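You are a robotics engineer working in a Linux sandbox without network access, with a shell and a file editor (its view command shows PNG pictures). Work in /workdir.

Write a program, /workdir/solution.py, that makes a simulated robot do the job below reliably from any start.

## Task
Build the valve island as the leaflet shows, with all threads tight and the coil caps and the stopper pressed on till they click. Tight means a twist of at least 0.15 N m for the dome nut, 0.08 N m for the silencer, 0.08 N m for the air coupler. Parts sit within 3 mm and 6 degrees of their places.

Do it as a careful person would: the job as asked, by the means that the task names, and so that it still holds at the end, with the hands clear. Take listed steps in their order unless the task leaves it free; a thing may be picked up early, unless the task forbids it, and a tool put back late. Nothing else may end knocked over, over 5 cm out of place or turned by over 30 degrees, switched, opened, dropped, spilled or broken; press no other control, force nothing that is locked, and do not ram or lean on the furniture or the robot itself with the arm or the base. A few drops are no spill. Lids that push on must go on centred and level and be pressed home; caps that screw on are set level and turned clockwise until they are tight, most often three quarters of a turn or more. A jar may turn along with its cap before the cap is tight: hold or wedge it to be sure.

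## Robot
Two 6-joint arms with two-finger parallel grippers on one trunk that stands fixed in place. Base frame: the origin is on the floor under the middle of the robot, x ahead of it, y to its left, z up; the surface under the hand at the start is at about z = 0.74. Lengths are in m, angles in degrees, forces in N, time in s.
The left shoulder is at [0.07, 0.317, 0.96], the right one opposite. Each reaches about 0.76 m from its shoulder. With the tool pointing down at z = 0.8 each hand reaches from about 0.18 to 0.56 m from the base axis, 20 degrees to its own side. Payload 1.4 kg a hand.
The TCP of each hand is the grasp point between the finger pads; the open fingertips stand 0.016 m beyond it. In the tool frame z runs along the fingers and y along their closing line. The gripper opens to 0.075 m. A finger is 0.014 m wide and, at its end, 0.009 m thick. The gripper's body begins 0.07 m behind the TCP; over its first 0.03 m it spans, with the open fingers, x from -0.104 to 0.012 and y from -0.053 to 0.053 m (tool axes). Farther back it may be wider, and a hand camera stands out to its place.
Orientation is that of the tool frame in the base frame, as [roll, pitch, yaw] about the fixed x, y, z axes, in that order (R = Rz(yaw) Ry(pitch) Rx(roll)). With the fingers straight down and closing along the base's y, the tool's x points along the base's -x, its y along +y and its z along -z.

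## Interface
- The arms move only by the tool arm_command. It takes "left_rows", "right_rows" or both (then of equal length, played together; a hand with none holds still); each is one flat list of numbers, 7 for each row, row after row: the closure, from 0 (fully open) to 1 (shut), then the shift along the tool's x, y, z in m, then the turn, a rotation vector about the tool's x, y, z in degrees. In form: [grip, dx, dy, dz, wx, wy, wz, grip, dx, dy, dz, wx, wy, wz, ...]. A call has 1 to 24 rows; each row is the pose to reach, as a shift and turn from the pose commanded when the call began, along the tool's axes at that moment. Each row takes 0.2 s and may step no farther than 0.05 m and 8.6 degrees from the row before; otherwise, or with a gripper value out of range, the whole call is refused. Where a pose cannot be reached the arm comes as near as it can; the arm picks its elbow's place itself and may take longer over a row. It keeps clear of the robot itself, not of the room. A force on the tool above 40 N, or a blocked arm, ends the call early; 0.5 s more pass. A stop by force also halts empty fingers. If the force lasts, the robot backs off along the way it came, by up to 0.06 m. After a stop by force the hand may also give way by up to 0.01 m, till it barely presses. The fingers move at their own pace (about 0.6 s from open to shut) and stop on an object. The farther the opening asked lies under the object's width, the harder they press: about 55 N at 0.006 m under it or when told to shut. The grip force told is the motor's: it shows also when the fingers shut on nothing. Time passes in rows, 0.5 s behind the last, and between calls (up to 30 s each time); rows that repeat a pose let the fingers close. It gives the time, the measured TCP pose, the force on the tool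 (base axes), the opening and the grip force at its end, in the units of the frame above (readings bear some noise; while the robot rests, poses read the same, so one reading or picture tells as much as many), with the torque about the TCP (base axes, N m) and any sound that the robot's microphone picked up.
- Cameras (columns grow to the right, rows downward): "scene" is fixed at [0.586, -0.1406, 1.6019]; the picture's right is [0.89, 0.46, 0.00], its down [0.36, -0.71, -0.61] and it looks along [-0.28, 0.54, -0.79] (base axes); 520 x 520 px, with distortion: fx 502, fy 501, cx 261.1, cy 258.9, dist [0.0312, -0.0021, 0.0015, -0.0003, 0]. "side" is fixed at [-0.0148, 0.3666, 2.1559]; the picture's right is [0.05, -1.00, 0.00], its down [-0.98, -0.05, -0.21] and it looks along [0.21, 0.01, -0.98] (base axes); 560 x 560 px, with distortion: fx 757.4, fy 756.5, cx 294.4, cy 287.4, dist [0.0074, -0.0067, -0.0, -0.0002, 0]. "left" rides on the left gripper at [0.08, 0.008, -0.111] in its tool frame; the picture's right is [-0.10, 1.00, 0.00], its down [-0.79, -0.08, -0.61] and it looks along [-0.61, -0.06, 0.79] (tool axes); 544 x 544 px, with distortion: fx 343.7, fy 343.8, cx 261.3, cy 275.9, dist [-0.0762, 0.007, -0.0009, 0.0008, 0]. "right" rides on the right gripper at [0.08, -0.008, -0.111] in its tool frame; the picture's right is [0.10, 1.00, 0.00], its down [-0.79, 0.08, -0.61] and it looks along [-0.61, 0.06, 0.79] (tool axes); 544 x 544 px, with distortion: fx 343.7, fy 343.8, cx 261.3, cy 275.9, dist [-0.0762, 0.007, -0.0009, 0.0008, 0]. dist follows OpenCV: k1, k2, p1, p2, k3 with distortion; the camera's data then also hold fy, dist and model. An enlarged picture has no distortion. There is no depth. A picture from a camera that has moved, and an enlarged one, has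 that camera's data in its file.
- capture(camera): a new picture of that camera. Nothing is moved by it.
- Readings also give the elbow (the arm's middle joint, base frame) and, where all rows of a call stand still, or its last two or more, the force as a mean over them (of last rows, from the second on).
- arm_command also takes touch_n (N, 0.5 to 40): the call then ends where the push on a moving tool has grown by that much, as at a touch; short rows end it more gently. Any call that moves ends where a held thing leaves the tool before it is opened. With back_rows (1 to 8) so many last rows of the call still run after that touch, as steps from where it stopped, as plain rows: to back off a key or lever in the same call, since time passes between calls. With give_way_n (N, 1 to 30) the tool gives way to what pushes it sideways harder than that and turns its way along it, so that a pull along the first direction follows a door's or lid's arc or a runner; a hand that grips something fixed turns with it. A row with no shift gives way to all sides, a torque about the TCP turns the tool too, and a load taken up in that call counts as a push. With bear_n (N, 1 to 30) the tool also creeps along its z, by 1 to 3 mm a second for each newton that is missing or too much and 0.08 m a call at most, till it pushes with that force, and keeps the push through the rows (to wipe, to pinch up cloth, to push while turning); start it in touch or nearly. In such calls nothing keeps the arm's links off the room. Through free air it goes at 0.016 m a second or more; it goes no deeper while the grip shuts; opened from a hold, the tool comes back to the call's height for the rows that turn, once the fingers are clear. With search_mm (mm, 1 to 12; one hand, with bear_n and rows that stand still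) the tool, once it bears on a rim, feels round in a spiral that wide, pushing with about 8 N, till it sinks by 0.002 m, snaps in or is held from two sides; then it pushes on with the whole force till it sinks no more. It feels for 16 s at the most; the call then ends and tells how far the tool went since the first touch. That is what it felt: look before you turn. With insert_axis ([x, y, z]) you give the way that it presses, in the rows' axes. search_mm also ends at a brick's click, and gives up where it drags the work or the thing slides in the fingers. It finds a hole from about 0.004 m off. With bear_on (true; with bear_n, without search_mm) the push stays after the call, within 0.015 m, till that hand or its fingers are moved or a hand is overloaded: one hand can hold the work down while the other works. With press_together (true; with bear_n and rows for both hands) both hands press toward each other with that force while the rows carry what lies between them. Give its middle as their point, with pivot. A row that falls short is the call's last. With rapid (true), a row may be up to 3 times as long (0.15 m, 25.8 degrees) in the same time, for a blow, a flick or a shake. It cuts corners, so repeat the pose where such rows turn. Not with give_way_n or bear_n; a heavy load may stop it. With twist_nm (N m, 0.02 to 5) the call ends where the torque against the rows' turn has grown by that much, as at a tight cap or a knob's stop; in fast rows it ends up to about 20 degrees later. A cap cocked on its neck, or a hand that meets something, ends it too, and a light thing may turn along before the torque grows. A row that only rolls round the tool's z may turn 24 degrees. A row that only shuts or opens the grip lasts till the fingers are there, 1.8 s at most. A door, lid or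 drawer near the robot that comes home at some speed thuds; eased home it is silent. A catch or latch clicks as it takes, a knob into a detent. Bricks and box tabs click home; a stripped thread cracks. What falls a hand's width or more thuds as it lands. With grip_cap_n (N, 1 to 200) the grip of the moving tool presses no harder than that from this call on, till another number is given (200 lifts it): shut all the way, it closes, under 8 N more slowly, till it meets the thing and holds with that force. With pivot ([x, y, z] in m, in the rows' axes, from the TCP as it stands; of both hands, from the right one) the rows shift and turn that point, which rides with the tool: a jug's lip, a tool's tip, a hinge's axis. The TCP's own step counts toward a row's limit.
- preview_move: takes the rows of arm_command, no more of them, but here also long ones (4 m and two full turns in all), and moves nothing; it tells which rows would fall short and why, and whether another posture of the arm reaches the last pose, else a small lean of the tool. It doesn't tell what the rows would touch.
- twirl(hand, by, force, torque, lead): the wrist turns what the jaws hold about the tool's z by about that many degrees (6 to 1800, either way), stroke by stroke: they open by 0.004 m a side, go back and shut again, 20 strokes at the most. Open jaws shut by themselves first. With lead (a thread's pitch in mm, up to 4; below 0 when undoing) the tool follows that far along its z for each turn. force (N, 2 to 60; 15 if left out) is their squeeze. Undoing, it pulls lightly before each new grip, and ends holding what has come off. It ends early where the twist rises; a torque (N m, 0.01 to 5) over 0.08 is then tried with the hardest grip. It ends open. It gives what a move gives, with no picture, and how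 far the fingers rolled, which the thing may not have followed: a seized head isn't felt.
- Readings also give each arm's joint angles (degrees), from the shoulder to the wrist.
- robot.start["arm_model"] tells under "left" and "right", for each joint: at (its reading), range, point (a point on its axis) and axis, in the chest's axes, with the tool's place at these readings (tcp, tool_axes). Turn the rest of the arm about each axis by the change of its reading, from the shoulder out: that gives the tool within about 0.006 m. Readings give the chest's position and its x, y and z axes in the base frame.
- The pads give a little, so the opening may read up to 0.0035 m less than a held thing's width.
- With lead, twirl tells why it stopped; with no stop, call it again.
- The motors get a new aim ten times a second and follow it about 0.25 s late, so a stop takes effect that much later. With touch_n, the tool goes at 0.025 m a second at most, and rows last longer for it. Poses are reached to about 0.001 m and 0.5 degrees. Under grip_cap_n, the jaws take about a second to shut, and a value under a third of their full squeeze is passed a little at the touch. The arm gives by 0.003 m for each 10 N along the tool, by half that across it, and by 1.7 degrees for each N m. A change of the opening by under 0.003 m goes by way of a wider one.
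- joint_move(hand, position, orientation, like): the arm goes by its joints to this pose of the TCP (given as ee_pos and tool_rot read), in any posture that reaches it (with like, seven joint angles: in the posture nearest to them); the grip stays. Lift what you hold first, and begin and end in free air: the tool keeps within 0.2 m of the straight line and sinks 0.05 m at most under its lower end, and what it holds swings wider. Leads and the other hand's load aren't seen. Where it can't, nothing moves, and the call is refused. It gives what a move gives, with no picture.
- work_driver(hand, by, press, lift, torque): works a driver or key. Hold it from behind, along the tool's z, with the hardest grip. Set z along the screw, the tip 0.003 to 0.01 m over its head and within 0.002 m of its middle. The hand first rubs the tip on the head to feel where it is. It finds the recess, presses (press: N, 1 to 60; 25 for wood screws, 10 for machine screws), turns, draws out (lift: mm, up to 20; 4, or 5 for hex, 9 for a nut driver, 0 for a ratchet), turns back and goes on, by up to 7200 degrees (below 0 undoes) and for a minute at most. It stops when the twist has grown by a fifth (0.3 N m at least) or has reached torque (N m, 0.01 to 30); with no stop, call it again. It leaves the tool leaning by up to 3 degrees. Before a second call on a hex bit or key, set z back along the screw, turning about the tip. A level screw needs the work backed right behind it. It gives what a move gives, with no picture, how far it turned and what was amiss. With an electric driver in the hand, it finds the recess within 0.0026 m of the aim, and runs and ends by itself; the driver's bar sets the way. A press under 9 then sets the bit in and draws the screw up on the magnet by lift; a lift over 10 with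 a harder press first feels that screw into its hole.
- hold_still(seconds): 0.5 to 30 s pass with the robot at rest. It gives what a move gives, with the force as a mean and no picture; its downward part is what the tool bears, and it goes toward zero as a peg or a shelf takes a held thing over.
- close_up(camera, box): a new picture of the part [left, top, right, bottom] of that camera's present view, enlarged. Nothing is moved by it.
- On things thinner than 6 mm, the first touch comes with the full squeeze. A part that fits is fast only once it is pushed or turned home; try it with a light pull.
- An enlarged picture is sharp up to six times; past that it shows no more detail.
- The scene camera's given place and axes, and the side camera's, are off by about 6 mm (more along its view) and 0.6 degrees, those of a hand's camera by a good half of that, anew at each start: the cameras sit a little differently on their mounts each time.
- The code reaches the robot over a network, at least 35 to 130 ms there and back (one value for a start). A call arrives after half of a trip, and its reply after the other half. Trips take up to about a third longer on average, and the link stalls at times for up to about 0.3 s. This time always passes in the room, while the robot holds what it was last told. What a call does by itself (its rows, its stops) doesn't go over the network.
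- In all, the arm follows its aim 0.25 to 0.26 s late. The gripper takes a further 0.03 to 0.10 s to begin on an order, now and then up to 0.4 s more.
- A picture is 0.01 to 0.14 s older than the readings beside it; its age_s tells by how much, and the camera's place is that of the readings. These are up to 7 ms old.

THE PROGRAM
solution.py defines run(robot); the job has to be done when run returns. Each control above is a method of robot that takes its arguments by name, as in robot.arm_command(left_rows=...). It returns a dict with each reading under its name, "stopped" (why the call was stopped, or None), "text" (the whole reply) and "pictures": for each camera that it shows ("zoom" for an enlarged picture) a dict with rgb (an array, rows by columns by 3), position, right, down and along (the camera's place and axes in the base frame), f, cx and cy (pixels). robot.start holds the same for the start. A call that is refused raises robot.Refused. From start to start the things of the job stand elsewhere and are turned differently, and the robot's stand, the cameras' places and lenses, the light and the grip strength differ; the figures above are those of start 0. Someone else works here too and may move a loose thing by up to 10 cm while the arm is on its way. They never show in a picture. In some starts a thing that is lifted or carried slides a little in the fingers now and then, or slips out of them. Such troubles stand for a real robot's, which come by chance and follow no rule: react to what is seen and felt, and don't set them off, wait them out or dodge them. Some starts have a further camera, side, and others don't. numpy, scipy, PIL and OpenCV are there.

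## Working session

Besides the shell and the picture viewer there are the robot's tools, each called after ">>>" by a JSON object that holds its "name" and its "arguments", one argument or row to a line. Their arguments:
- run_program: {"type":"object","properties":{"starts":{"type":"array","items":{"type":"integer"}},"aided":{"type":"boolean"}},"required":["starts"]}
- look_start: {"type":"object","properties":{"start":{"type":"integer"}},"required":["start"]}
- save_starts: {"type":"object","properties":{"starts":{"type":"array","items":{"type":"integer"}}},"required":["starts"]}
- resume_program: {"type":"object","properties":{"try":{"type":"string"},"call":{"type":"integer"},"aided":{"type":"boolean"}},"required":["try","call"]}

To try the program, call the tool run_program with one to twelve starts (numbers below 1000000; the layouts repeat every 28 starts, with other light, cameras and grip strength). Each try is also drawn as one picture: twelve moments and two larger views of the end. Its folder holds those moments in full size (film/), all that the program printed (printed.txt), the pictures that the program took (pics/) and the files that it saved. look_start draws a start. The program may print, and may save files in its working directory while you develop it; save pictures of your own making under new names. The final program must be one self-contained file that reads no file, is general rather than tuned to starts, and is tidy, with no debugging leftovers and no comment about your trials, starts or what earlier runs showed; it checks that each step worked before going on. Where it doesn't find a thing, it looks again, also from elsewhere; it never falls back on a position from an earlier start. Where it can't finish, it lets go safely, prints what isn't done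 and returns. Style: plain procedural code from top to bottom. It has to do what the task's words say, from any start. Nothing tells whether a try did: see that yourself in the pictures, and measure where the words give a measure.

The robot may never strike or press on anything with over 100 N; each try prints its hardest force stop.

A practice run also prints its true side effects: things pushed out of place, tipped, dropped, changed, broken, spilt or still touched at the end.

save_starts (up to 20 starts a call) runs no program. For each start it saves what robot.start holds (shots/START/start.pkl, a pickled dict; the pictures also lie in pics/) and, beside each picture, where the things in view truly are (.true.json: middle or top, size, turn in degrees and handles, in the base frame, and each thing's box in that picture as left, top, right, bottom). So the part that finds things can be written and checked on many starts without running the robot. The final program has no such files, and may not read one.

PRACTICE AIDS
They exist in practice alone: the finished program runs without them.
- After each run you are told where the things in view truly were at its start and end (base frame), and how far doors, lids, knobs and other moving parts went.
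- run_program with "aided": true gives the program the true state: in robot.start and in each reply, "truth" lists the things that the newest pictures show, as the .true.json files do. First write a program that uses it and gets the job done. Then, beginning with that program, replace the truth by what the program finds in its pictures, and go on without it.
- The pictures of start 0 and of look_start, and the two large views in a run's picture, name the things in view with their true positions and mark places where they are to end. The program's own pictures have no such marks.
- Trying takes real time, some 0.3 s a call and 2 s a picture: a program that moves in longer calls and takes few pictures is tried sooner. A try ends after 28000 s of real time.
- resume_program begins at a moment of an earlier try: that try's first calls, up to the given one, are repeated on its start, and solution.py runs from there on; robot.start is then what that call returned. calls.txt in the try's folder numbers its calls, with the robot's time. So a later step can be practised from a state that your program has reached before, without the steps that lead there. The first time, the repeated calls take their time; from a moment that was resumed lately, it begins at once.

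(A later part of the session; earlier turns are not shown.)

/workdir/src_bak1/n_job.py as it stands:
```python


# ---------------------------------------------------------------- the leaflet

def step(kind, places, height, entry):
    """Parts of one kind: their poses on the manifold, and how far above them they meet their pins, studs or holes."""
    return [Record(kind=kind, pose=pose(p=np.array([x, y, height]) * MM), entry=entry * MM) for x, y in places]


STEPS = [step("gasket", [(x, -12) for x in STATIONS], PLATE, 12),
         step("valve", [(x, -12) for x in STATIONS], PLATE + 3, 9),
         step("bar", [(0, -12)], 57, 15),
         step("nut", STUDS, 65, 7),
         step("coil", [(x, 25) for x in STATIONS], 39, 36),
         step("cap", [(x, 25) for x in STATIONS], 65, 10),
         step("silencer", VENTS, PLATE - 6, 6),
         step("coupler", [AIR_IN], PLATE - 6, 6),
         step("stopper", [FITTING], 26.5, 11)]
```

```bash
cd /workdir; cat src/k_handling.py src/l_mounting.py
```

```text
# ---------------------------------------------------------------- taking and putting down

LEAST_RATE = 0.05 * DEG / MM


def glide(cell, hand, poses, opening=None, last=4 * MM):
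    """Moves the tool through true poses on straight lines, slowing down toward the last one."""
    postures, start = [], tool_pose(cell, hand)
    for end in poses:
        gap = unshift(inverse(start) @ end)
        postures += straight(cell, hand, start, end, paced(norm(gap[:3]) + 0.2 * norm(gap[3:]), 8 * MM, 0.03, last if end is poses[-1] else 0.02))
        start = end
    return drive(cell, hand, [row(q, opening) for q in postures + postures[-1:]])


def run_in(cell, hand, goal, heights):
    """Joint readings at some distances before a pose, on a straight way along which no joint stands still.

    A joint that keeps turning one way keeps its friction, so the error seen at one stop holds for the next.
    """
    J = jacobian(hand, joints_for(cell, hand, goal))
    way = (goal - backed_off(goal, 1.0))[:3, 3]
    rates = np.linalg.solve(J, np.r_[way, 0, 0, 0])
    rates[[0, 2, 5]] = np.array([1, np.sign(rates[2]), -1]) * np.maximum(abs(rates[[0, 2, 5]]) * [0, 1, 0], LEAST_RATE)
    rates[[1, 3, 4]] = np.linalg.solve(J[:3, [1, 3, 4]], way - J[:3, [0, 2, 5]] @ rates[[0, 2, 5]])
    turning = J[3:] @ rates
    poses = [backed_off(goal, h) for h in heights]
    poses = np.array([pose(shift([0, 0, 0, *-turning * max(h, 0)])[:3, :3] @ T[:3, :3], T[:3, 3]) for h, T in zip(heights, poses)])
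    return joints_for(cell, hand, poses, np.sign(rates))


def arrive(cell, hand, goal, height, opening=None, without=()):
    """Travels to the stop at a height before a pose."""
    first, *rest = run_in(cell, hand, goal, height + np.array([16, 8, 3, 0]) * MM)
    return travel(cell, hand, first, opening, without, rest)


def close_in(cell, hand, goal, height, free=True):
    """Goes on toward a pose till a height before it, taking up any error on the way."""
    arm = cell.arms[hand]
    now = norm((tool_pose(cell, hand) - goal)[:3, 3])
    k = paced(max(now - height, MM), 6 * MM, 10 * MM, 3 * MM)
    first, *rest = run_in(cell, hand, goal, [now, *now + (height - now) * k])
    taken_up = np.minimum(k * max(1, (now - height) / max(now - 2 * MM, MM)), 1)
    postures = [q + (arm.q - first) * (1 - share) for q, share in zip(rest, taken_up)]
    return drive(cell, hand, [row(q) for q in postures + postures[-1:]], free)


def bear_down(cell, hand, goal, force):
    """Lowers the tool slowly to a pose, and presses down there."""
    start = tool_pose(cell, hand)
    postures = straight(cell, hand, start, goal, paced(norm((goal - start)[:3, 3]), 3 * MM, 4 * MM, 3 * MM))
    push = np.r_[-force * UP, 0, 0, 0]
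    return drive(cell, hand, [row(q) for q in postures] + [row(postures[-1], push=push * k) for k in (0.5, 1, 1)], free=False)


def work_fingers(cell, hand, opening, force=None):
    """Opens or shuts the fingers where they are; shut, they press with the force."""
    options = {} if force is None else {"grip_cap_n": float(force)}
    rows = [float(np.clip(1 - opening / FULL_OPENING, 0, 1)), 0, 0, 0, 0, 0, 0]
    take_readings(cell, cell.robot.arm_command(**{hand + "_rows": rows}, **options))
    cell.arms[hand].opening = opening


def others_than(cell, thing):
    return [other for other in cell.things if other is not thing]


def measure_part(cell, view, thing):
    """Finds the followed part in a view."""
    least = 0.25 if thing.kind == "coupler" else 0.4
    fit = measure(cell, view, MODELS[thing.kind], lambda x: part_pose(cell, x), others_than(cell, thing), least)
    thing.pose = part_pose(cell)
    return fit


def view_part(cell, hand, thing, margin):
    """An enlarged picture of the followed part."""
    thing.pose = part_pose(cell)
    return shoot(cell, hand, middle_of(thing), MODELS[thing.kind].radius + margin)


def held_pose(cell):
    return cell.part_start @ shift(cell.x[PART])


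def loosen_grip(cell, doubt):
    """Admits that the held part may have slid between the pads."""
    frame = tool_pose(cell, cell.holder) @ pose(p=0.5 * TIP * UP)
    loosen_part(cell, frame, doubt * np.array([1, 0.1, 1, 10, 50, 10]))


def find_in_hand(cell, view, thing):
    """Measures the held part, allowing for ever larger slides if it isn't where it was."""
    for doubt in (0, 1.5 * MM, 5 * MM):
        loosen_grip(cell, doubt)
        if measure_part(cell, view, thing):
            cell.arms[cell.holder].load = apply(held_pose(cell), body_balls(thing.kind)[:, :3])
            return
    raise RuntimeError(f"the {thing.kind} is not in the fingers as it was")


def follow(cell, thing):
    """Has the filter follow a loose part from its last known place."""
    spin = min(3 * MM / MODELS[thing.kind].radius, 0.3) if MODELS[thing.kind].symmetry != ROUND or thing.pose[2, 2] < 0.9 else 0.01
    level = abs(apply(thing.pose, MODELS[thing.kind].corners)[:, 2].min() - TABLE) < 1.5 * MM and not crowded(thing, cell.things)
    set_part(cell, thing.pose, [4 * MM, 4 * MM, 0.3 * MM, 0.005, 0.005, spin] if level else [4 * MM, 4 * MM, 2.5 * MM, 0.07, 0.07, spin])


def note_grip(cell, hand, place):
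    """Tells the filter that the fingers have drawn the part to their middle and squared it."""
    reframe_part(cell, hand)
    frame = pose(tool_pose(cell, hand)[:3, :3], apply(part_pose(cell), place.point))
    loosen_part(cell, frame, [0.7 * MM, 3 * MM, 0.4 * MM, 4 * DEG, 1 * DEG, 10 * DEG])
    line = turn(2, place.line)[:, 0]

    def misfit(x):
        held = cell.part_start @ shift(x[PART])
        return np.array([apply(held, place.point)[1], held[0, :3] @ line, held[2, :3] @ line])
    learn(cell, misfit, np.diag(np.array([0.3 * MM, 0.7 * DEG, 0.5 * DEG]) ** -2.0))


def depth_of(thing, tool):
    """How far under a part's top the fingertips stand at a tool pose."""
    return apply(thing.pose, MODELS[thing.kind].corners)[:, 2].max() - apply(tool, TIP * UP)[2]


def best_opening(cell, thing, tool, width):
    """The opening that leaves the fingers most room between a part and all that is round it."""
    openings, columns = np.minimum(width + np.arange(6, 25, 3) * MM, FULL_OPENING), obstacles(cell, [thing])
    gaps = np.array([min(clearance(columns, tool[None], balls)[0], above_table(tool[None], balls)[0] + 7 * MM)
                     for balls in map(hand_balls, openings)])
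    return openings[(np.exp((width - openings) / (6 * MM)) + np.exp(-gaps / (3 * MM))).argmin()]


def hover_over(cell, plan):
    """Brings the open fingers over a part and measures it; tells whether the planned grasp still suits it."""
    hand, thing, grasp = plan.hand, plan.thing, plan.grasp
    for attempt in range(3):
        goal = thing.pose @ grasp.taken
        arrive(cell, hand, goal, max(HOVER, depth_of(thing, goal) + 12 * MM), best_opening(cell, thing, goal, grasp.opening))
        follow(cell, thing)
        if not measure_part(cell, view_part(cell, hand, thing, 0.018), thing):
            cell.things = others_than(cell, thing)
            take_stock(cell, shoot(cell, hand))
            return False
        gap = unshift(inverse(goal) @ thing.pose @ grasp.taken)
        if grasp_costs(cell, hand, [grasp], thing.pose[None], 4 * MM, obstacles(cell, [thing]), True) == np.inf:
            return False
        if norm(gap[:3]) < 7 * MM and norm(gap[3:]) < 6 * DEG:
            return True
    return False


def reach_grip(cell, hand, goal, place):
    """Lowers the open fingers round a part and corrects where they end; for a flat part they come down on its support."""
    beyond = 0 if place.floor else -3 * MM
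    close_in(cell, hand, goal, beyond, bool(place.floor))
    for attempt in range(3):
        miss = (tool_pose(cell, hand) - goal)[:3, 3]
        if norm(miss @ goal[:3, :3] * [1, 0.7, 1]) < 2.5 * MM or not place.floor:
            break
        if attempt < 2 and cell.arms[hand].force[2] < 4:
            glide(cell, hand, [goal], last=2 * MM)
    if miss[2] > 3.5 * MM:
        raise RuntimeError("the fingers are held up on their way down")


def shut_on(cell, hand, thing, place):
    """Grips a part, and checks its width."""
    work_fingers(cell, hand, 0, place.force)
    if not -2.5 * MM < cell.arms[hand].width - place.width < 4.5 * MM:
        raise RuntimeError(f"the fingers missed the {thing.kind}")


def take(cell, plan):
    """Grips a part and lifts it; gives False where it turns out to lie otherwise than planned."""
    hand, thing, grasp = plan.hand, plan.thing, plan.grasp
    thing.pose, cell.handled = plan.start, thing
    cell.tried.append(plan.start @ grasp.taken)
    if not hover_over(cell, plan):
        return False
    close_in(cell, hand, thing.pose @ grasp.taken, 12 * MM)
    measure_part(cell, view_part(cell, hand, thing, 0.01), thing)
    reach_grip(cell, hand, thing.pose @ grasp.taken, grasp.site)
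    shut_on(cell, hand, thing, grasp.site)
    note_grip(cell, hand, grasp.site)
    glide(cell, hand, [backed_off(tool_pose(cell, hand), HOVER)], last=0.015)
    find_in_hand(cell, view_part(cell, hand, thing, 0.008), thing)
    cell.tried.pop()
    return True


def let_go(cell, hand, thing):
    """Opens the fingers a little and draws them up, clear of the part; the robot may have eased its aim meanwhile."""
    arm, tool = cell.arms[hand], tool_pose(cell, hand)
    reframe_part(cell, None)
    thing.pose, arm.load = part_pose(cell), np.zeros((0, 3))
    work_fingers(cell, hand, best_opening(cell, thing, tool, arm.width) * 0.7 + arm.width * 0.3)
    arm.lag_doubt[:3, :3] += 0.15 * AIM_LOST[:3, :3]
    glide(cell, hand, [backed_off(tool, max(depth_of(thing, tool) + 12 * MM, 25 * MM))], last=0.015)


def set_down(cell, hand, thing, spot):
    """Puts the held part at a pose on the table."""
    arrive(cell, hand, spot @ inverse(held_pose(cell)), 20 * MM, without=[thing])
    loosen_grip(cell, 0.3 * MM)
    measure_part(cell, view_part(cell, hand, thing, 0.008), thing)
    close_in(cell, hand, spot @ inverse(held_pose(cell)), -2.5 * MM, False)
    let_go(cell, hand, thing)
    thing.pose = pose(spot[:3, :3], [*thing.pose[:2, 3], spot[2, 3]])


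def put_aside(cell, thing):
    """Sets the held part down on a free spot nearby, upright if its grip allows."""
    hand, columns = cell.holder, obstacles(cell, [thing])
    shape, up = MODELS[thing.kind], part_pose(cell)[2, :3]
    attitudes = [np.eye(4), resting(shape, up)]
    poses = np.array([pose(turn(2, yaw), spot) @ T for T in attitudes for spot in free_spots(cell, thing, columns) for yaw in np.arange(12) * 30 * DEG])
    costs = pose_costs(cell, hand, poses @ inverse(held_pose(cell)), cell.arms[hand].width + 8 * MM, columns)
    costs += 3 * np.exp(-clearance(columns, poses, body_balls(thing.kind)) / (8 * MM)) + 3 * norm(poses[:, :3, 3] - part_pose(cell)[:3, 3])
    costs[len(costs) // 2:] += 10
    set_down(cell, hand, thing, poses[costs.argmin()])


# ---------------------------------------------------------------- fitting parts on the manifold

PRESSED = ("cap", "stopper")


def over_seat(cell, seat, height):
    """The tool's pose that holds the part at a height over a pose on the manifold."""
    return moved(manifold_pose(cell) @ seat, UP * height) @ inverse(held_pose(cell))


def seat_error(cell, seat, x=None):
    """How the followed part lies off a pose on the manifold, along and about the manifold's axes."""
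    return unshift(pose(p=-seat[:3, 3]) @ inverse(manifold_pose(cell, x)) @ part_pose(cell, x) @ inverse(pose(seat[:3, :3])))


def look_at_seat(cell, thing, whole=False):
    """Measures the manifold and the held part in one picture, after a wider one if asked."""
    if whole:
        thing.pose = part_pose(cell)
        find_work(cell, shoot(cell, cell.holder))
    view = view_part(cell, cell.holder, thing, max(0.045 - MODELS[thing.kind].radius, 0.012))
    if not measure_manifold(cell, view) and not whole:
        find_work(cell, shoot(cell, cell.holder))
    find_in_hand(cell, view, thing)


def enter(cell, plan, seat):
    """Lowers the held part onto its pins or stud, or into its hole; where it lands beside them, it hops and tries again."""
    hand, thing, goal, entry = plan.hand, plan.thing, plan.seat, seat.entry
    arrive(cell, hand, over_seat(cell, goal, entry), 22 * MM, without=[thing])
    loosen_grip(cell, 0.3 * MM)
    look_at_seat(cell, thing, True)
    for attempt in range(10):
        if pose_costs(cell, hand, over_seat(cell, goal, seat.rest)[None], cell.arms[hand].width, obstacles(cell, [thing])) == np.inf:
            raise RuntimeError(f"the {thing.kind} has slid too far in the fingers")
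        if attempt or norm(seat_error(cell, goal)[:2]) > 6 * MM or norm(seat_error(cell, goal)[3:]) > 4 * DEG:
            arrive(cell, hand, over_seat(cell, goal, entry), 8 * MM, without=[thing])
        else:
            close_in(cell, hand, over_seat(cell, goal, entry), 9 * MM)
        look_at_seat(cell, thing)
        close_in(cell, hand, over_seat(cell, goal, entry), -6 * MM - seat.rest / 3, False)
        loosen_manifold(cell, 0.7 * MM)
        loosen_grip(cell, 0.3 * MM)
        look_at_seat(cell, thing)
        height = seat_error(cell, goal)[2]
        if thing.kind in THREADED and not seat.rest < height < entry and (height < entry or cell.arms[hand].force[2] > 2):
            learn(cell, lambda x: seat_error(cell, goal, x)[2:3] - np.clip(height, seat.rest, entry), np.eye(1) / (0.4 * MM) ** 2)
        error = seat_error(cell, goal)
        sunk = error[2] < max(entry - 3 * MM, (entry + seat.rest) / 2) + 1.5 * MM * (thing.kind == "nut")
        if sunk and norm(error[:2]) < (1.7 * MM if thing.kind == "nut" else 2.5 * MM):
            learn(cell, lambda x: seat_error(cell, goal, x)[:2], np.eye(2) / (0.4 * MM) ** 2)
            thing.seat, thing.fast = moved(goal, UP * seat.rest), False
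            return
        glide(cell, hand, [moved(tool_pose(cell, hand), UP * (entry + 10 * MM - error[2]))], last=0.01)
        loosen_manifold(cell, 0.7 * MM)
    raise RuntimeError(f"the {thing.kind} does not go onto its seat")


def press_home(cell, hand, thing):
    """Presses the held part down ever harder till it clicks; one that stays silent is fast only if it is as low as its seat."""
    work_fingers(cell, hand, 0, 55)
    for force in (8, 14, 20, 27):
        if not cell.sounds:
            bear_down(cell, hand, over_seat(cell, thing.seat, 0), force)
    bear_down(cell, hand, tool_pose(cell, hand), 0)
    thing.presses = getattr(thing, "presses", 0) + 1
    thing.fast = bool(cell.sounds) or thing.presses > 2


def check_seat(cell, hand, thing, seat):
    """Looks whether a part that was let go sits on its seat; one that does not is loose again."""
    loosen_manifold(cell, 1.5 * MM)
    refresh(cell)
    goal, thing.seat = pose(thing.seat[:3, :3], seat.pose[:3, 3]), None
    find_work(cell, shoot(cell, hand))
    for doubt in (1, 3):
        set_part(cell, manifold_pose(cell) @ goal, doubt * np.array([0.7 * MM, 0.7 * MM, 1.5 * MM, 2 * DEG, 2 * DEG, 2 * DEG]))
        if measure_part(cell, view_part(cell, hand, thing, 0.012), thing):
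            break
    else:
        raise RuntimeError(f"the {thing.kind} is not on its seat")
    error = seat_error(cell, goal)
    if norm(error[:3]) > 2.5 * MM or norm(error[3:5]) > 5 * DEG:
        raise RuntimeError(f"the {thing.kind} does not sit right")
    thing.seat = goal
    remodel(cell)


# ---------------------------------------------------------------- screwing
#
# A part is run down its thread in long strokes, till the twist rises. Then it is gripped anew,
# by its flats where they can be had, and turned on slowly till the twist is well over the one asked.

STROKE_STEP = 10 * DEG
PITCH = 1 * MM
TIGHT = {"nut": 0.15, "silencer": 0.08, "coupler": 0.08}
TURNING_SITES = {"nut": [site((0, 0, 5.5), 90, 10, 3.5, 55)],
                 "silencer": [site((0, 0, 28), 90, 14.6, 21, 55), site((0, 0, 11), 90, 17, 9, 55)],
                 "coupler": [site((0, 0, 34), 90, 21.8, 26, 55)]}
FLATS = (10 * MM, 17 * MM)


def stroke_costs(cell, hand, thing, start, width):
    """The cost of each pose of a clockwise turn about a part from a tool pose, with shut and with open fingers."""
    poses = np.array([spun(start, -k * STROKE_STEP, thing.pose[:3, 3]) for k in range(36)])
    columns = obstacles(cell, [thing])
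    return [pose_costs(cell, hand, poses, width + margin, columns) for margin in (4 * MM, 10 * MM)]


def longest_stroke(shut, wide, most):
    """The merit and the angle of the best stroke from the first of some poses."""
    ahead = np.arange(1, int(most / STROKE_STEP + 1.5))
    merits = ahead * STROKE_STEP * max(1, 2 / most) - np.cumsum(np.where(shut[ahead] < 2.5, 0.1 * shut[ahead] ** 2, np.inf)) - 0.4 * wide[ahead]
    return merits.max(), ahead[merits.argmax()] * STROKE_STEP * np.isfinite(merits.max())


def plan_stroke(cell, thing, places, most, last_hand):
    """The best stroke at the first of some sites that allows one: the hand, its pose in the manifold's frame and the angle."""
    for place in places:
        best = Record(merit=-np.inf)
        for hand, tilt in itertools.product(working_hands(cell), np.array([0, 15, 28, -12]) * DEG):
            start = thing.pose @ grasp_at(place, 0, tilt)
            shut, wide = stroke_costs(cell, hand, thing, start, place.width)
            for k in range(0, 36, 6 if place.width in FLATS else 1):
                merit, angle = longest_stroke(np.roll(shut, -k), np.roll(wide, -k), most)
                merit -= 0.6 * wide[k] + 2 * abs(tilt) + 0.5 * (hand != last_hand)
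                if merit > best.merit:
                    grip = inverse(thing.pose) @ spun(start, -k * STROKE_STEP, thing.pose[:3, 3])
                    best = Record(merit=merit, hand=hand, site=place, grip=grip, angle=angle)
        if best.merit > -np.inf:
            return best
    raise RuntimeError(f"no hand has room to turn the {thing.kind}")


def grip_seated(cell, hand, thing, grip, place):
    """Grips a part that is on the manifold; grip is the tool's pose in the part's frame."""
    for attempt in range(3):
        goal = thing.pose @ grip
        arrive(cell, hand, goal, depth_of(thing, goal) + 8 * MM, best_opening(cell, thing, goal, place.width))
        view = shoot(cell, hand, middle_of(thing), 0.055)
        if not measure_manifold(cell, view):
            find_work(cell, shoot(cell, hand))
        set_part(cell, thing.pose, np.array([0.3 * MM, 0.3 * MM, 0.5 * MM, 0.5 * DEG, 0.5 * DEG, 8 * DEG]))
        if place.width in FLATS and measure_part(cell, view, thing):
            thing.seat = spun(thing.seat, seat_error(cell, thing.seat)[5])
        refresh(cell)
        gap = unshift(inverse(goal) @ thing.pose @ grip)
        if norm(gap[:3]) < 7 * MM and norm(gap[3:]) < 12 * DEG:
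            break
    reach_grip(cell, hand, thing.pose @ grip, place)
    shut_on(cell, hand, thing, place)
    set_part(cell, thing.pose, np.full(6, 0.5 * MM))
    reframe_part(cell, hand)


def turn_held(cell, hand, thing, angle, pace, twist):
    """Turns the held part clockwise about its own axis, bearing lightly on it; tells whether the twist rose that much."""
    n, start = int(angle / pace) + 1, tool_pose(cell, hand)
    poses = np.array([spun(start, -angle * k / n, part_pose(cell)[:3, 3]) for k in range(n + 1)])
    lean = np.clip(np.diff(joints_for(cell, hand, poses), axis=0) / PRESLIDING, -1, 1)
    postures = list(joints_for(cell, hand, poses[1:], lean))
    risen = drive(cell, hand, [row(q, push=np.r_[-2 * UP, 0, 0, 0]) for q in postures + postures[-1:]], False, twist_nm=float(twist))
    turned = (0.5 - unshift(tool_pose(cell, hand) @ inverse(start))[5]) % (2 * np.pi) - 0.5
    thing.seat = moved(spun(thing.seat, seat_error(cell, thing.seat)[5]), -UP * PITCH * turned / (2 * np.pi))
    return risen


def start_thread(cell, hand, thing):
    """Gives the part its first turn, and feels by a light pull whether its thread has caught."""
    angle = longest_stroke(*stroke_costs(cell, hand, thing, tool_pose(cell, hand), cell.arms[hand].width), 150 * DEG)[1]
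    height = tool_pose(cell, hand)[2, 3]
    turn_held(cell, hand, thing, max(angle, 30 * DEG), 7 * DEG, 0.2)
    if cell.arms[hand].force[2] > -2.5:
        bear_down(cell, hand, moved(tool_pose(cell, hand), 3 * MM * UP), -3)
    if tool_pose(cell, hand)[2, 3] > height + 5 * MM:
        thing.seat = None
        raise RuntimeError(f"the thread of the {thing.kind} has not caught")
    let_go(cell, hand, thing)


def screw_in(cell, hand, thing, seat):
    """Turns a part in its thread, stroke by stroke, till it is tight; gives the hand that did it."""
    snug, pulls, sites = False, 0, TURNING_SITES[thing.kind]
    for attempt in range(50):
        loosen_manifold(cell, 2 * MM)
        refresh(cell)
        left = (thing.seat - seat.pose)[2, 3] / PITCH * 2 * np.pi
        stroke = plan_stroke(cell, thing, sites[::-1] if snug else sites, (40 if snug else 240) * DEG, hand)
        hand = stroke.hand
        grip_seated(cell, hand, thing, stroke.grip, stroke.site)
        if snug:
            thing.fast = turn_held(cell, hand, thing, stroke.angle, 2.5 * DEG, TIGHT[thing.kind] * max(1.45 - 0.12 * pulls, 1.1))
            thing.fast &= left < 300 * DEG or pulls > 1
            snug, pulls = False, pulls + 1
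        else:
            snug = turn_held(cell, hand, thing, stroke.angle, 7 * DEG, 0.15 if left - stroke.angle > 300 * DEG else 0.065)
            snug |= left - stroke.angle < -300 * DEG
        thing.seat[2, 3] = max(thing.seat[2, 3], seat.pose[2, 3] - PITCH)
        let_go(cell, hand, thing)
        if thing.fast:
            return hand
    raise RuntimeError(f"the {thing.kind} does not come tight")
```

```bash
cd /workdir; cat src/i_routes.py src/n_job.py
```

```text
# ---------------------------------------------------------------- keeping clear of things

FIXED_COLUMNS = np.array([[0.0415, 0, 1, 0, 0.1265, 0.434, 0, 0.868, 0.795], [-0.04, 0, 1, 0, 0, 0, 0.05, 2.5, 0]])
FOLDED = np.array([0, -5, 102, 72, 0, 0]) * DEG
PARKED = 95 * DEG


def hand_balls(opening):
    """Balls (x, y, z, radius) in the tool frame that hold the fingers, the gripper's body, the camera and the wrist."""
    balls = []
    for z in (16, 12.5, 9, 5, 1, -3, -8, -13, -19, -26, -34, -44, -58):
        heel, thick = np.interp(z, [-44, 16], [-95, -7]), np.interp(z, [-44, -2, 16], [21, 9, 5])
        balls += [(x, side * (opening / 2 / MM + y), z, 0.05 * (16 - z))
                  for x in np.linspace(heel, 7, 4) for y in (0.2 * thick, thick) for side in (-1, 1)]
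    balls += [(x, y, -76, 12) for x in np.linspace(-98, 6, 6) for y in np.linspace(-47, 47, 6)]
    balls += [(x, y, -130, 21) for x in (72, 88) for y in (-10, 10)] + [(x, 0, -150, 16) for x in (20, 45)]
    balls += [(-44, 0, z, 52) for z in (-125, -170, -215)]
    return np.array(balls) * MM


def arm_balls(hand, q):
    """Middles and radii of coarse balls that hold a whole arm."""
    T, _, (base, lift, elbow, wrist, _, _) = linkage(hand, q)
    k = np.linspace(0, 1, 7)[:, None]
    hand_points = apply(T, np.array([[-44, 0, -170], [-44, 0, -120], [-44, 25, -70], [-44, -25, -70], [-15, 25, -20], [-15, -25, -20], [70, 0, -135]]) * MM)
    return (np.vstack([base - 0.06 * UP, lift + (elbow - lift) * k, elbow + (wrist - elbow) * k, hand_points]),
            np.r_[np.full(15, 0.055), 0.06, 0.06, 0.065, 0.065, 0.04, 0.04, 0.035])


def obstacles(cell, without=()):
    return np.vstack([FIXED_COLUMNS] + [columns_of(t) for t in cell.things if all(t is not other for other in without)])


def clearance(columns, poses, balls):
    """The narrowest gap between the balls and the columns at each tool pose; gaps over 3 cm are not told apart."""
    gaps = np.full(len(poses), 0.03)
    for first in range(0, len(poses), 64):
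        some = poses[first:first + 64]
        points = (balls[:, :3] @ some[:, :3, :3].transpose(0, 2, 1) + some[:, None, :3, 3]).astype(np.float32)
        low = points[..., 2] - balls[:, 3]
        x, y = points[..., 0], points[..., 1]
        for column in columns:
            reach = norm(column[4:6]) + column[6] + 0.03 + balls[:, 3]
            i, j = np.nonzero((low < column[7] + 0.03) & (abs(x - column[0]) < reach) & (abs(y - column[1]) < reach))
            if len(i):
                np.minimum.at(gaps, first + i, gap_to(column[None], points[i, j]) - balls[j, 3])
    return gaps


def above_table(poses, balls):
    return (poses[:, 2, :3] @ balls[:, :3].T - balls[:, 3]).min(1) + poses[:, 2, 3] - TABLE


def room_in_joints(q):
    """How far postures are from the nearest joint limit."""
    return np.minimum(q - LOWEST, HIGHEST - q).min(-1)


def clear_of_itself(hand, postures):
    """Whether the hand keeps the distance from the platform, the shoulder and the upper arm that the robot insists on."""
    balls = hand_balls(0.04)
    balls = balls[balls[:, 0] < 0.06]
    clear = np.ones(len(postures), bool)
    for k, q in enumerate(postures):
        T, _, (base, lift, elbow, *_) = linkage(hand, q)
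        if min(T[0, 3], T[0, 3] - 0.2 * T[0, 2]) < 0.33:
            points, own = apply(T, balls[:, :3]), np.vstack([np.linspace(base - 0.1 * UP, base, 4), np.linspace(lift, elbow, 8)])
            gaps = np.minimum(gap_to(FIXED_COLUMNS, points) - 0.01, (norm(points[:, None] - own) - np.repeat([0.082, 0.07], [4, 8])).min(1))
            clear[k] = (gaps > balls[:, 3]).all()
    return clear


def gaps_along(cell, hand, postures, columns):
    """The narrowest gap of the hand, its load and the forearm at each of some postures."""
    arm = cell.arms[hand]
    balls = np.vstack([hand_balls(max(arm.width, arm.opening)), np.c_[arm.load, np.zeros(len(arm.load))]])
    poses = np.array([tool_pose(cell, hand, q=q) for q in postures])
    gaps = np.minimum(clearance(columns, poses, balls), above_table(poses, balls))
    forearms = np.array([arm_balls(hand, q)[0][8:15] for q in postures])
    gaps = np.minimum(gaps, gap_to(columns[columns[:, 7] > 0.85], forearms).min(1) - 0.055)
    return np.where(clear_of_itself(hand, postures), gaps, np.minimum(gaps, 0))


def raised(cell, hand, q, height):
    """The posture with the tool lifted to a height, and drawn in as far as that needs."""
    T = tool_pose(cell, hand, q=q)
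    inward = (shoulder(hand) - T[:3, 3]) * [1, 1, 0]
    trials = joints_for(cell, hand, np.array([moved(T, UP * max(height - T[2, 3], 0) + inward * k) for k in np.arange(0, 0.4, 0.02)]))
    good = np.flatnonzero(room_in_joints(trials) > 0)
    return trials[good[0]] if len(good) else q


def route(cell, hand, goal, without=()):
    """Joint readings, row by row, on a short way to a posture that keeps clear of things."""
    arm, columns = cell.arms[hand], obstacles(cell, without)
    wanted = 0.022 if arm.calibrated else 0.03
    ends = gaps_along(cell, hand, [arm.q, goal], columns) - 3 * MM
    lifts = [[raised(cell, hand, q, height) for q in (arm.q, goal)] for height in (0.83, 0.87, 0.92, 0.98)]
    folded = [FOLDED + q * [1, 0, 0, 0, 0, 1] for q in (arm.q, goal)]
    choices = [[], *lifts[:3], [lifts[1][0], (folded[0] + folded[1]) / 2, lifts[1][1]], lifts[3],
               [lifts[2][0], *folded, lifts[2][1]], [lifts[3][0], *folded, lifts[3][1]]]
    best, widest = None, -np.inf
    for stops in choices:
        stops = [arm.q, *stops, goal]
        rows = [q for a, b in zip(stops, stops[1:]) if norm(b - a) > 0.1 * DEG for q in swing(hand, a, b)] or [goal]
        fine = np.array([a + (b - a) * k for a, b in zip([arm.q] + rows, rows) for k in (0.5, 1)])
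        places = np.array([forward(hand, q)[:3, 3] for q in [arm.q, *fine]])
        leeway = np.minimum(ends[0] + 0.3 * norm((places[1:] - places[0])[:, :2]), ends[1] + 0.3 * norm((places[1:] - places[-1])[:, :2]))
        margin = (gaps_along(cell, hand, fine, columns) - np.minimum(leeway, wanted)).min()
        if margin > widest:
            best, widest = rows, margin
        if margin >= -1e-6:
            break
    return best


def park(cell, hand):
    """Folds an arm away to its own side."""
    goal = FOLDED + [SIDE[hand] * PARKED, 0, 0, 0, 0, 0]
    if abs(cell.arms[hand].q - goal).max() > 8 * DEG:
        drive(cell, hand, [row(q) for q in route(cell, hand, goal)])


def travel(cell, hand, goal, opening=None, without=(), ending=()):
    """Takes an arm to a posture and on through some more, after moving the other arm out of the way."""
    park(cell, "left" if hand == "right" else "right")
    *postures, before, last = [cell.arms[hand].q, *route(cell, hand, goal, without)]
    postures = [*postures, before, *[before + (last - before) * k for k in (0.55, 0.85, 1)], *ending][1:]
    return drive(cell, hand, [row(q, opening) for q in postures + postures[-1:]])


def viewpoints(cell, hand, target, distances, count, random):
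    """Safe postures from which a hand's camera sees a point above its fingers, each with the direction of the view."""
    arm = cell.arms[hand]
    heading = np.arctan2(*(target - shoulder(hand))[1::-1])
    to_tool = inverse(camera_in_tool(cell, hand))
    poses = []
    for _ in range(count):
        R = turn(2, heading + random.uniform(-1.9, 1.9)) @ turn(1, random.uniform(-0.6, 0.5)) @ turn(0, random.uniform(-0.4, 0.4)) @ FINGERS_DOWN
        ray = np.array([random.uniform(-0.15, 0.15), random.uniform(-0.36, -0.2), 1])
        sight = apply(inverse(to_tool), ray / norm(ray) * random.uniform(*distances))
        poses.append(pose(R, target - R @ sight))
    poses = np.array(poses)
    q = joints_for(cell, hand, poses)
    rays = target - (poses @ inverse(to_tool))[:, :3, 3]
    rays /= norm(rays)[:, None]
    balls = hand_balls(FULL_OPENING) + [0, 0, 0, 0 if arm.calibrated else 0.03]
    good = (room_in_joints(q) > 8 * DEG) & (rays[:, 2] < -0.62) & (above_table(poses, balls) > 0.04)
    good[good] = clearance(obstacles(cell), poses[good], balls) > 0.025
    good &= (q[:, 1] > -15 * DEG) & (q[:, 0] * SIDE[hand] > -70 * DEG)
    good[good] = clear_of_itself(hand, q[good])
    return q[good], rays[good]


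# ---------------------------------------------------------------- getting to know the place

def calibrate(cell, hand):
    """Looks at the manifold from several postures and at the fingertips, till the arm's errors are known."""
    arm, random = cell.arms[hand], np.random.default_rng(1)
    visited, found = [], 0
    for attempt in range(9):
        target = apply(manifold_pose(cell), np.array([0, 0, PLATE * MM]))
        q, rays = viewpoints(cell, hand, target, (0.2, 0.32) if found else (0.3, 0.36), 1500, random)
        if not len(q):
            continue
        if found:
            novelty = np.min([norm((q - other) * [1.5, 1, 1, 1, 1, 0.5]) for other in visited], 0)
            goal = q[(novelty - 0.15 * norm(q - arm.q)).argmax()]
        else:
            goal = q[(rays[:, 2] + 0.2 * norm(q[:, 4:]) + 0.3 * attempt * random.random(len(q))).argmin()]
        travel(cell, hand, goal, 0.075 if attempt % 2 else 0.06)
        visited.append(goal)
        if attempt < 3:
            measure_fingers(cell, hand)
        found += measure_manifold(cell, shoot(cell, hand)) is not None
        arm.calibrated = found >= 3
        if found == 6:
            return True
    return arm.calibrated


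def spot_manifold(cell):
    """Seeks the manifold with the scene camera, then with the hands' cameras; gives the scene's view and its pose in that."""
    for attempt, y in enumerate((0.1, -0.15, 0.35) * 2):
        cell.bench = pose(turn(2, -np.pi / 2), [0.55, y, TABLE])
        if attempt < 3:
            view = scene = scene_view(cell, table_places(pose(p=TABLE * UP), (0.12, 0.9), (-0.75, 0.9)))
        else:
            view = look_at(cell, np.array([0.42, y, TABLE]), (0.42, 0.5))
        work = view and find_manifold(view, np.array([0.4, 0.1, TABLE]), 0.42, (3 if view.hand else 0.5) * DEG)
        if work:
            set_manifold(cell, work.pose, (25 if view.hand else 7) * MM)
            cell.things, seen = [work], inverse(scene.pose) @ work.pose
            refresh(cell)
            return scene, None if view.hand else seen
    raise RuntimeError("the manifold is not to be found")


def get_bearings(cell):
    """Finds the manifold and the leaflet, and calibrates both arms and the scene camera."""
    for hand in SIDE:
        park(cell, hand)
    view, seen = spot_manifold(cell)

    def place_bench():
        work = cell.things[0]
        if seen is not None:
            view.pose = cell.lenses["scene"].pose = work.pose @ inverse(seen)
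        cell.bench = bench_of(work.pose)
        view.table = bench_colour(cell, view)
        cell.things = [work, find_leaflet(view, [work])]

    place_bench()
    for hand in sorted(SIDE, key=lambda hand: SIDE[hand] * cell.bench[1, 3]):
        calibrate(cell, hand)
    if not working_hands(cell):
        raise RuntimeError("neither hand's camera finds the manifold")
    learn(cell, lambda x, now=cell.x[MANIFOLD].copy(): x[MANIFOLD] - now, np.eye(3) / (0.05 * MM) ** 2)
    place_bench()


def shortfall(cell, kind):
    """How many things of a kind are yet to be found."""
    return WANTED.get(kind, 1) - sum(thing.kind == kind for thing in cell.things)


def take_stock(cell, view):
    """Drops the loose things that a view should show and does not, or that were in doubt, and adds those that it shows anew.

    A clear find is added even to a full count while one of its kind is out of sight, for that one may have been moved.
    """
    unseen = []
    for thing in [t for t in cell.things if t.seat is None and t.kind != "leaflet"]:
        rating = rate(view, thing, others_than(cell, thing), 4 * MM)[0] if in_front(view, thing) else None
        if rating is None or rating.seen <= 0.55:
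            unseen.append(thing.kind)
        elif thing.edges < 0.48 or not convincing(rating, thing.edges) if thing.kind in WANTED else rating.fit < 0.45:
            cell.things = others_than(cell, thing)
    for thing in discover(view, cell.things, cell.bench):
        if shortfall(cell, thing.kind) > 0 or thing.kind in unseen and thing.edges > 0.6 and thing.rating.seen > 0.8:
            cell.things.append(thing)


def survey(cell):
    """Folds both arms away and finds the loose things anew with the scene camera; gives its view."""
    for hand in SIDE:
        park(cell, hand)
    view = scene_view(cell, table_places(cell.bench, (-0.62, 0.62), (-0.2, 0.42)))
    take_stock(cell, view)
    return view


def in_plain_view(cell, view, places):
    """Whether a view would show a small part at each of some places on the table."""
    pixels = pixels_of(view, places + 8 * MM * UP)
    covered = sample((paint_things(view, cell.things) | view.hidden).astype(np.float32), pixels[None])[0] > 0
    near = norm(places - view.pose[:3, 3]) < view.f[0] / 850
    return in_sight(view, pixels, 20) & ~covered & near & ((places - view.pose[:3, 3]) @ view.pose[:3, 2] > 0)


def look_at(cell, target, distances):
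    """Takes a hand to where its camera looks steeply down on a point, and gives its picture, or None."""
    for hand in sorted(working_hands(cell) or SIDE, key=lambda hand: norm(target - shoulder(hand))):
        q, rays = viewpoints(cell, hand, target, distances, 600, cell.random)
        if len(q):
            travel(cell, hand, q[(rays[:, 2] + 0.1 * norm(q - cell.arms[hand].q) + 0.15 * cell.random.random(len(q))).argmin()], FULL_OPENING)
            return shoot(cell, hand)
    return None


def hints(cell, view):
    """Places where a view shows the colours of missing things that it could not make out, and those of doubtful things."""
    codes = colour_codes(cv2.blur(view.rgb, (3, 3)), view.table)
    stuffs = {stuff for kind in itertools.chain(*SEARCH_ORDER) if shortfall(cell, kind) > 0 for stuff in MODELS[kind].sign}
    places = [on_level(view, pixel, TABLE + 0.01)[0] for stuff in sorted(stuffs) for pixel in blobs(view, codes, stuff, cell.things, cell.bench)]
    doubted = [t for t in cell.things if t.kind in WANTED and t.seat is None and t.edges < 0.55]
    return places + [middle_of(thing) for thing in filter(None, doubted + [cell.handled])]


def search(cell, view, enough, looks):
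    """Looks over the table with the hands' cameras, first where a scene view is blind or in doubt, till enough() holds."""
    places = table_places(cell.bench, (-0.54, 0.54), (-0.14, 0.32))
    x, y, _ = apply(inverse(cell.bench), places).T
    need = np.exp(-np.maximum(abs(x) - 0.36, 0) / 0.08 - np.maximum(abs(y - 0.08) - 0.15, 0) / 0.06)
    need *= np.where(in_plain_view(cell, view, places) | (gap_to(obstacles(cell)[1:], places) < 0), 1, 4)
    need += np.max([np.zeros(len(places))] + [14 * np.exp(-norm((places - hint)[:, :2]) / 0.04) for hint in hints(cell, view)], 0)
    near = norm(places[:, None] - places) < 0.09
    for attempt in range(looks):
        if enough():
            return
        k = (near @ need).argmax()
        view = look_at(cell, places[k], (0.22, 0.3))
        need[near[k]] *= 0.4
        if view is not None:
            take_stock(cell, view)
            need[in_plain_view(cell, view, places)] *= 0.25


def new_cell(robot):
    start = robot.start
    lenses = {name: view_of(start["pictures"][name]) for name in ("scene", "left", "right")}
    for lens in lenses.values():
        lens.tables = []
    size = PART.stop
    cell = Record(robot=robot, arms={hand: new_arm(hand, start) for hand in SIDE}, lenses=lenses, clock=0.0, sounds="",
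                  things=[], work=MODELS["manifold"], tried=[], handled=None, random=np.random.default_rng(0),
                  x=np.zeros(size), P=np.zeros((size, size)), manifold_start=np.eye(4), part_start=np.eye(4), holder=None)
    for where in ARM_STATE.values():
        cell.x[where], cell.P[where, where] = ARM_USUAL, np.diag(ARM_DOUBT) ** 2
    return cell


# ---------------------------------------------------------------- the leaflet

def step(kind, places, height, entry, rest=0):
    """Parts of one kind: their poses on the manifold, and how far above them they meet their pins or holes, and their threads."""
    return [Record(kind=kind, pose=pose(p=np.array([x, y, height]) * MM), entry=entry * MM, rest=rest * MM) for x, y in places]


STEPS = [step("gasket", [(x, -12) for x in STATIONS], PLATE, 12),
         step("valve", [(x, -12) for x in STATIONS], PLATE + 3, 9),
         step("bar", [(0, -12)], 57, 15),
         step("nut", STUDS, 65, 7.1, 5.9),
         step("coil", [(x, 25) for x in STATIONS], 39, 36),
         step("cap", [(x, 25) for x in STATIONS], 65, 10),
         step("silencer", VENTS, PLATE - 6, 6, 3),
         step("coupler", [AIR_IN], PLATE - 6, 6.9, 4.2),
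         step("stopper", [FITTING], 26.5, 11)]


def occupant(cell, seat):
    """The part that is on a seat, if any."""
    return next((t for t in cell.things if t.kind == seat.kind and t.seat is not None and norm((t.seat - seat.pose)[:2, 3]) < 5 * MM), None)


def is_done(cell, seat):
    return occupant(cell, seat) is not None and occupant(cell, seat).fast


def loose_parts(cell, kind):
    return [t for t in cell.things if t.kind == kind and t.seat is None]


def adopt(cell, seat):
    """A part that is taken for loose but stands square on a seat becomes that seat's, yet to be fastened."""
    for thing in loose_parts(cell, seat.kind):
        own = inverse(manifold_pose(cell)) @ thing.pose
        height = (own - seat.pose)[2, 3]
        if seat.kind in THREADED + PRESSED and norm((own - seat.pose)[:2, 3]) < 3 * MM and own[2, 2] > 0.99 and height < seat.entry + MM:
            thing.seat = pose(turn(2, np.arctan2(own[1, 0], own[0, 0])), seat.pose[:3, 3] + UP * np.clip(height, 0, seat.rest))
            thing.fast = False
            return thing
    return None


def free_hands(cell):
    """Lets go of what is held, on its seat or on the table, and draws the open fingers up."""
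    if cell.holder is not None and cell.arms[cell.holder].width > 3 * MM:
        if cell.handled.seat is None:
            glide(cell, cell.holder, [backed_off(tool_pose(cell, cell.holder), 20 * MM)], last=0.015)
            put_aside(cell, cell.handled)
        else:
            let_go(cell, cell.holder, cell.handled)
    cell.holder = None
    for hand, arm in cell.arms.items():
        arm.load = np.zeros((0, 3))
        if arm.opening == 0:
            work_fingers(cell, hand, min(arm.width + 10 * MM, FULL_OPENING))
        if tool_pose(cell, hand)[2, 3] < TABLE + 0.1:
            glide(cell, hand, [backed_off(tool_pose(cell, hand), HOVER)], last=0.015)


def recover(cell):
    """After a mishap: frees the hands, forgets where the parts near it were, and looks anew."""
    free_hands(cell)
    if cell.handled is not None:
        place = middle_of(cell.handled)
        cell.things = [t for t in cell.things if t.seat is not None or t.kind not in WANTED or norm(middle_of(t) - place) > 0.08]
    loosen_manifold(cell, 2 * MM)
    survey(cell)


def fetch(cell, seat):
    """Takes a loose part a step toward a seat; gives it once it has entered there, still held."""
    if not loose_parts(cell, seat.kind):
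        search(cell, survey(cell), lambda: loose_parts(cell, seat.kind), 20)
    if not loose_parts(cell, seat.kind):
        raise RuntimeError(f"no {seat.kind} is to be found")
    plan = plan_move(cell, loose_parts(cell, seat.kind), seat)
    if plan is None:
        raise RuntimeError(f"no grasp is open on a {seat.kind}")
    if not take(cell, plan):
        return None
    if plan.spot is not None:
        return set_down(cell, plan.hand, plan.thing, plan.spot)
    enter(cell, plan, seat)
    return plan.thing


def work_on(cell, seat):
    """Does the next thing that a seat needs: finds a part, moves it nearer, or fits and fastens it."""
    cell.sounds = ""
    thing = occupant(cell, seat) or adopt(cell, seat) or fetch(cell, seat)
    if thing is None:
        return
    cell.handled, hand = thing, cell.holder
    if thing.kind in THREADED:
        if hand is not None:
            start_thread(cell, hand, thing)
        hand = screw_in(cell, hand, thing, seat)
    elif thing.kind in PRESSED:
        if hand is None:
            stroke = plan_stroke(cell, thing, SITES[thing.kind], STROKE_STEP, None)
            hand = stroke.hand
            grip_seated(cell, hand, thing, stroke.grip, stroke.site)
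        press_home(cell, hand, thing)
        let_go(cell, hand, thing)
    elif hand is not None:
        bear_down(cell, hand, over_seat(cell, thing.seat, 0), 3)
        let_go(cell, hand, thing)
        thing.fast = True
    else:
        thing.seat = None
        return
    check_seat(cell, hand, thing, seat)


def finish_seat(cell, seat):
    """Works on a seat till it is done, or too many tries have failed."""
    for attempt in range(12):
        try:
            work_on(cell, seat)
        except (RuntimeError, cell.robot.Refused) as mishap:
            print(f"{seat.kind}: {mishap}")
            recover(cell)
        if is_done(cell, seat):
            return
    raise RuntimeError(f"the {seat.kind} could not be fitted")


def run(robot):
    cell = new_cell(robot)
    try:
        get_bearings(cell)
        search(cell, survey(cell), lambda: all(shortfall(cell, kind) <= 0 for kind in itertools.chain(*SEARCH_ORDER)), 8)
        for seat in itertools.chain(*STEPS):
            finish_seat(cell, seat)
    except (RuntimeError, robot.Refused) as mishap:
        print(f"Giving up: {mishap}")
        free_hands(cell)
    for hand in SIDE:
        park(cell, hand)
    missing = [seat.kind for seat in itertools.chain(*STEPS) if not is_done(cell, seat)]
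    print("Not done: " + ", ".join(missing) if missing else "The valve island is built.")
```

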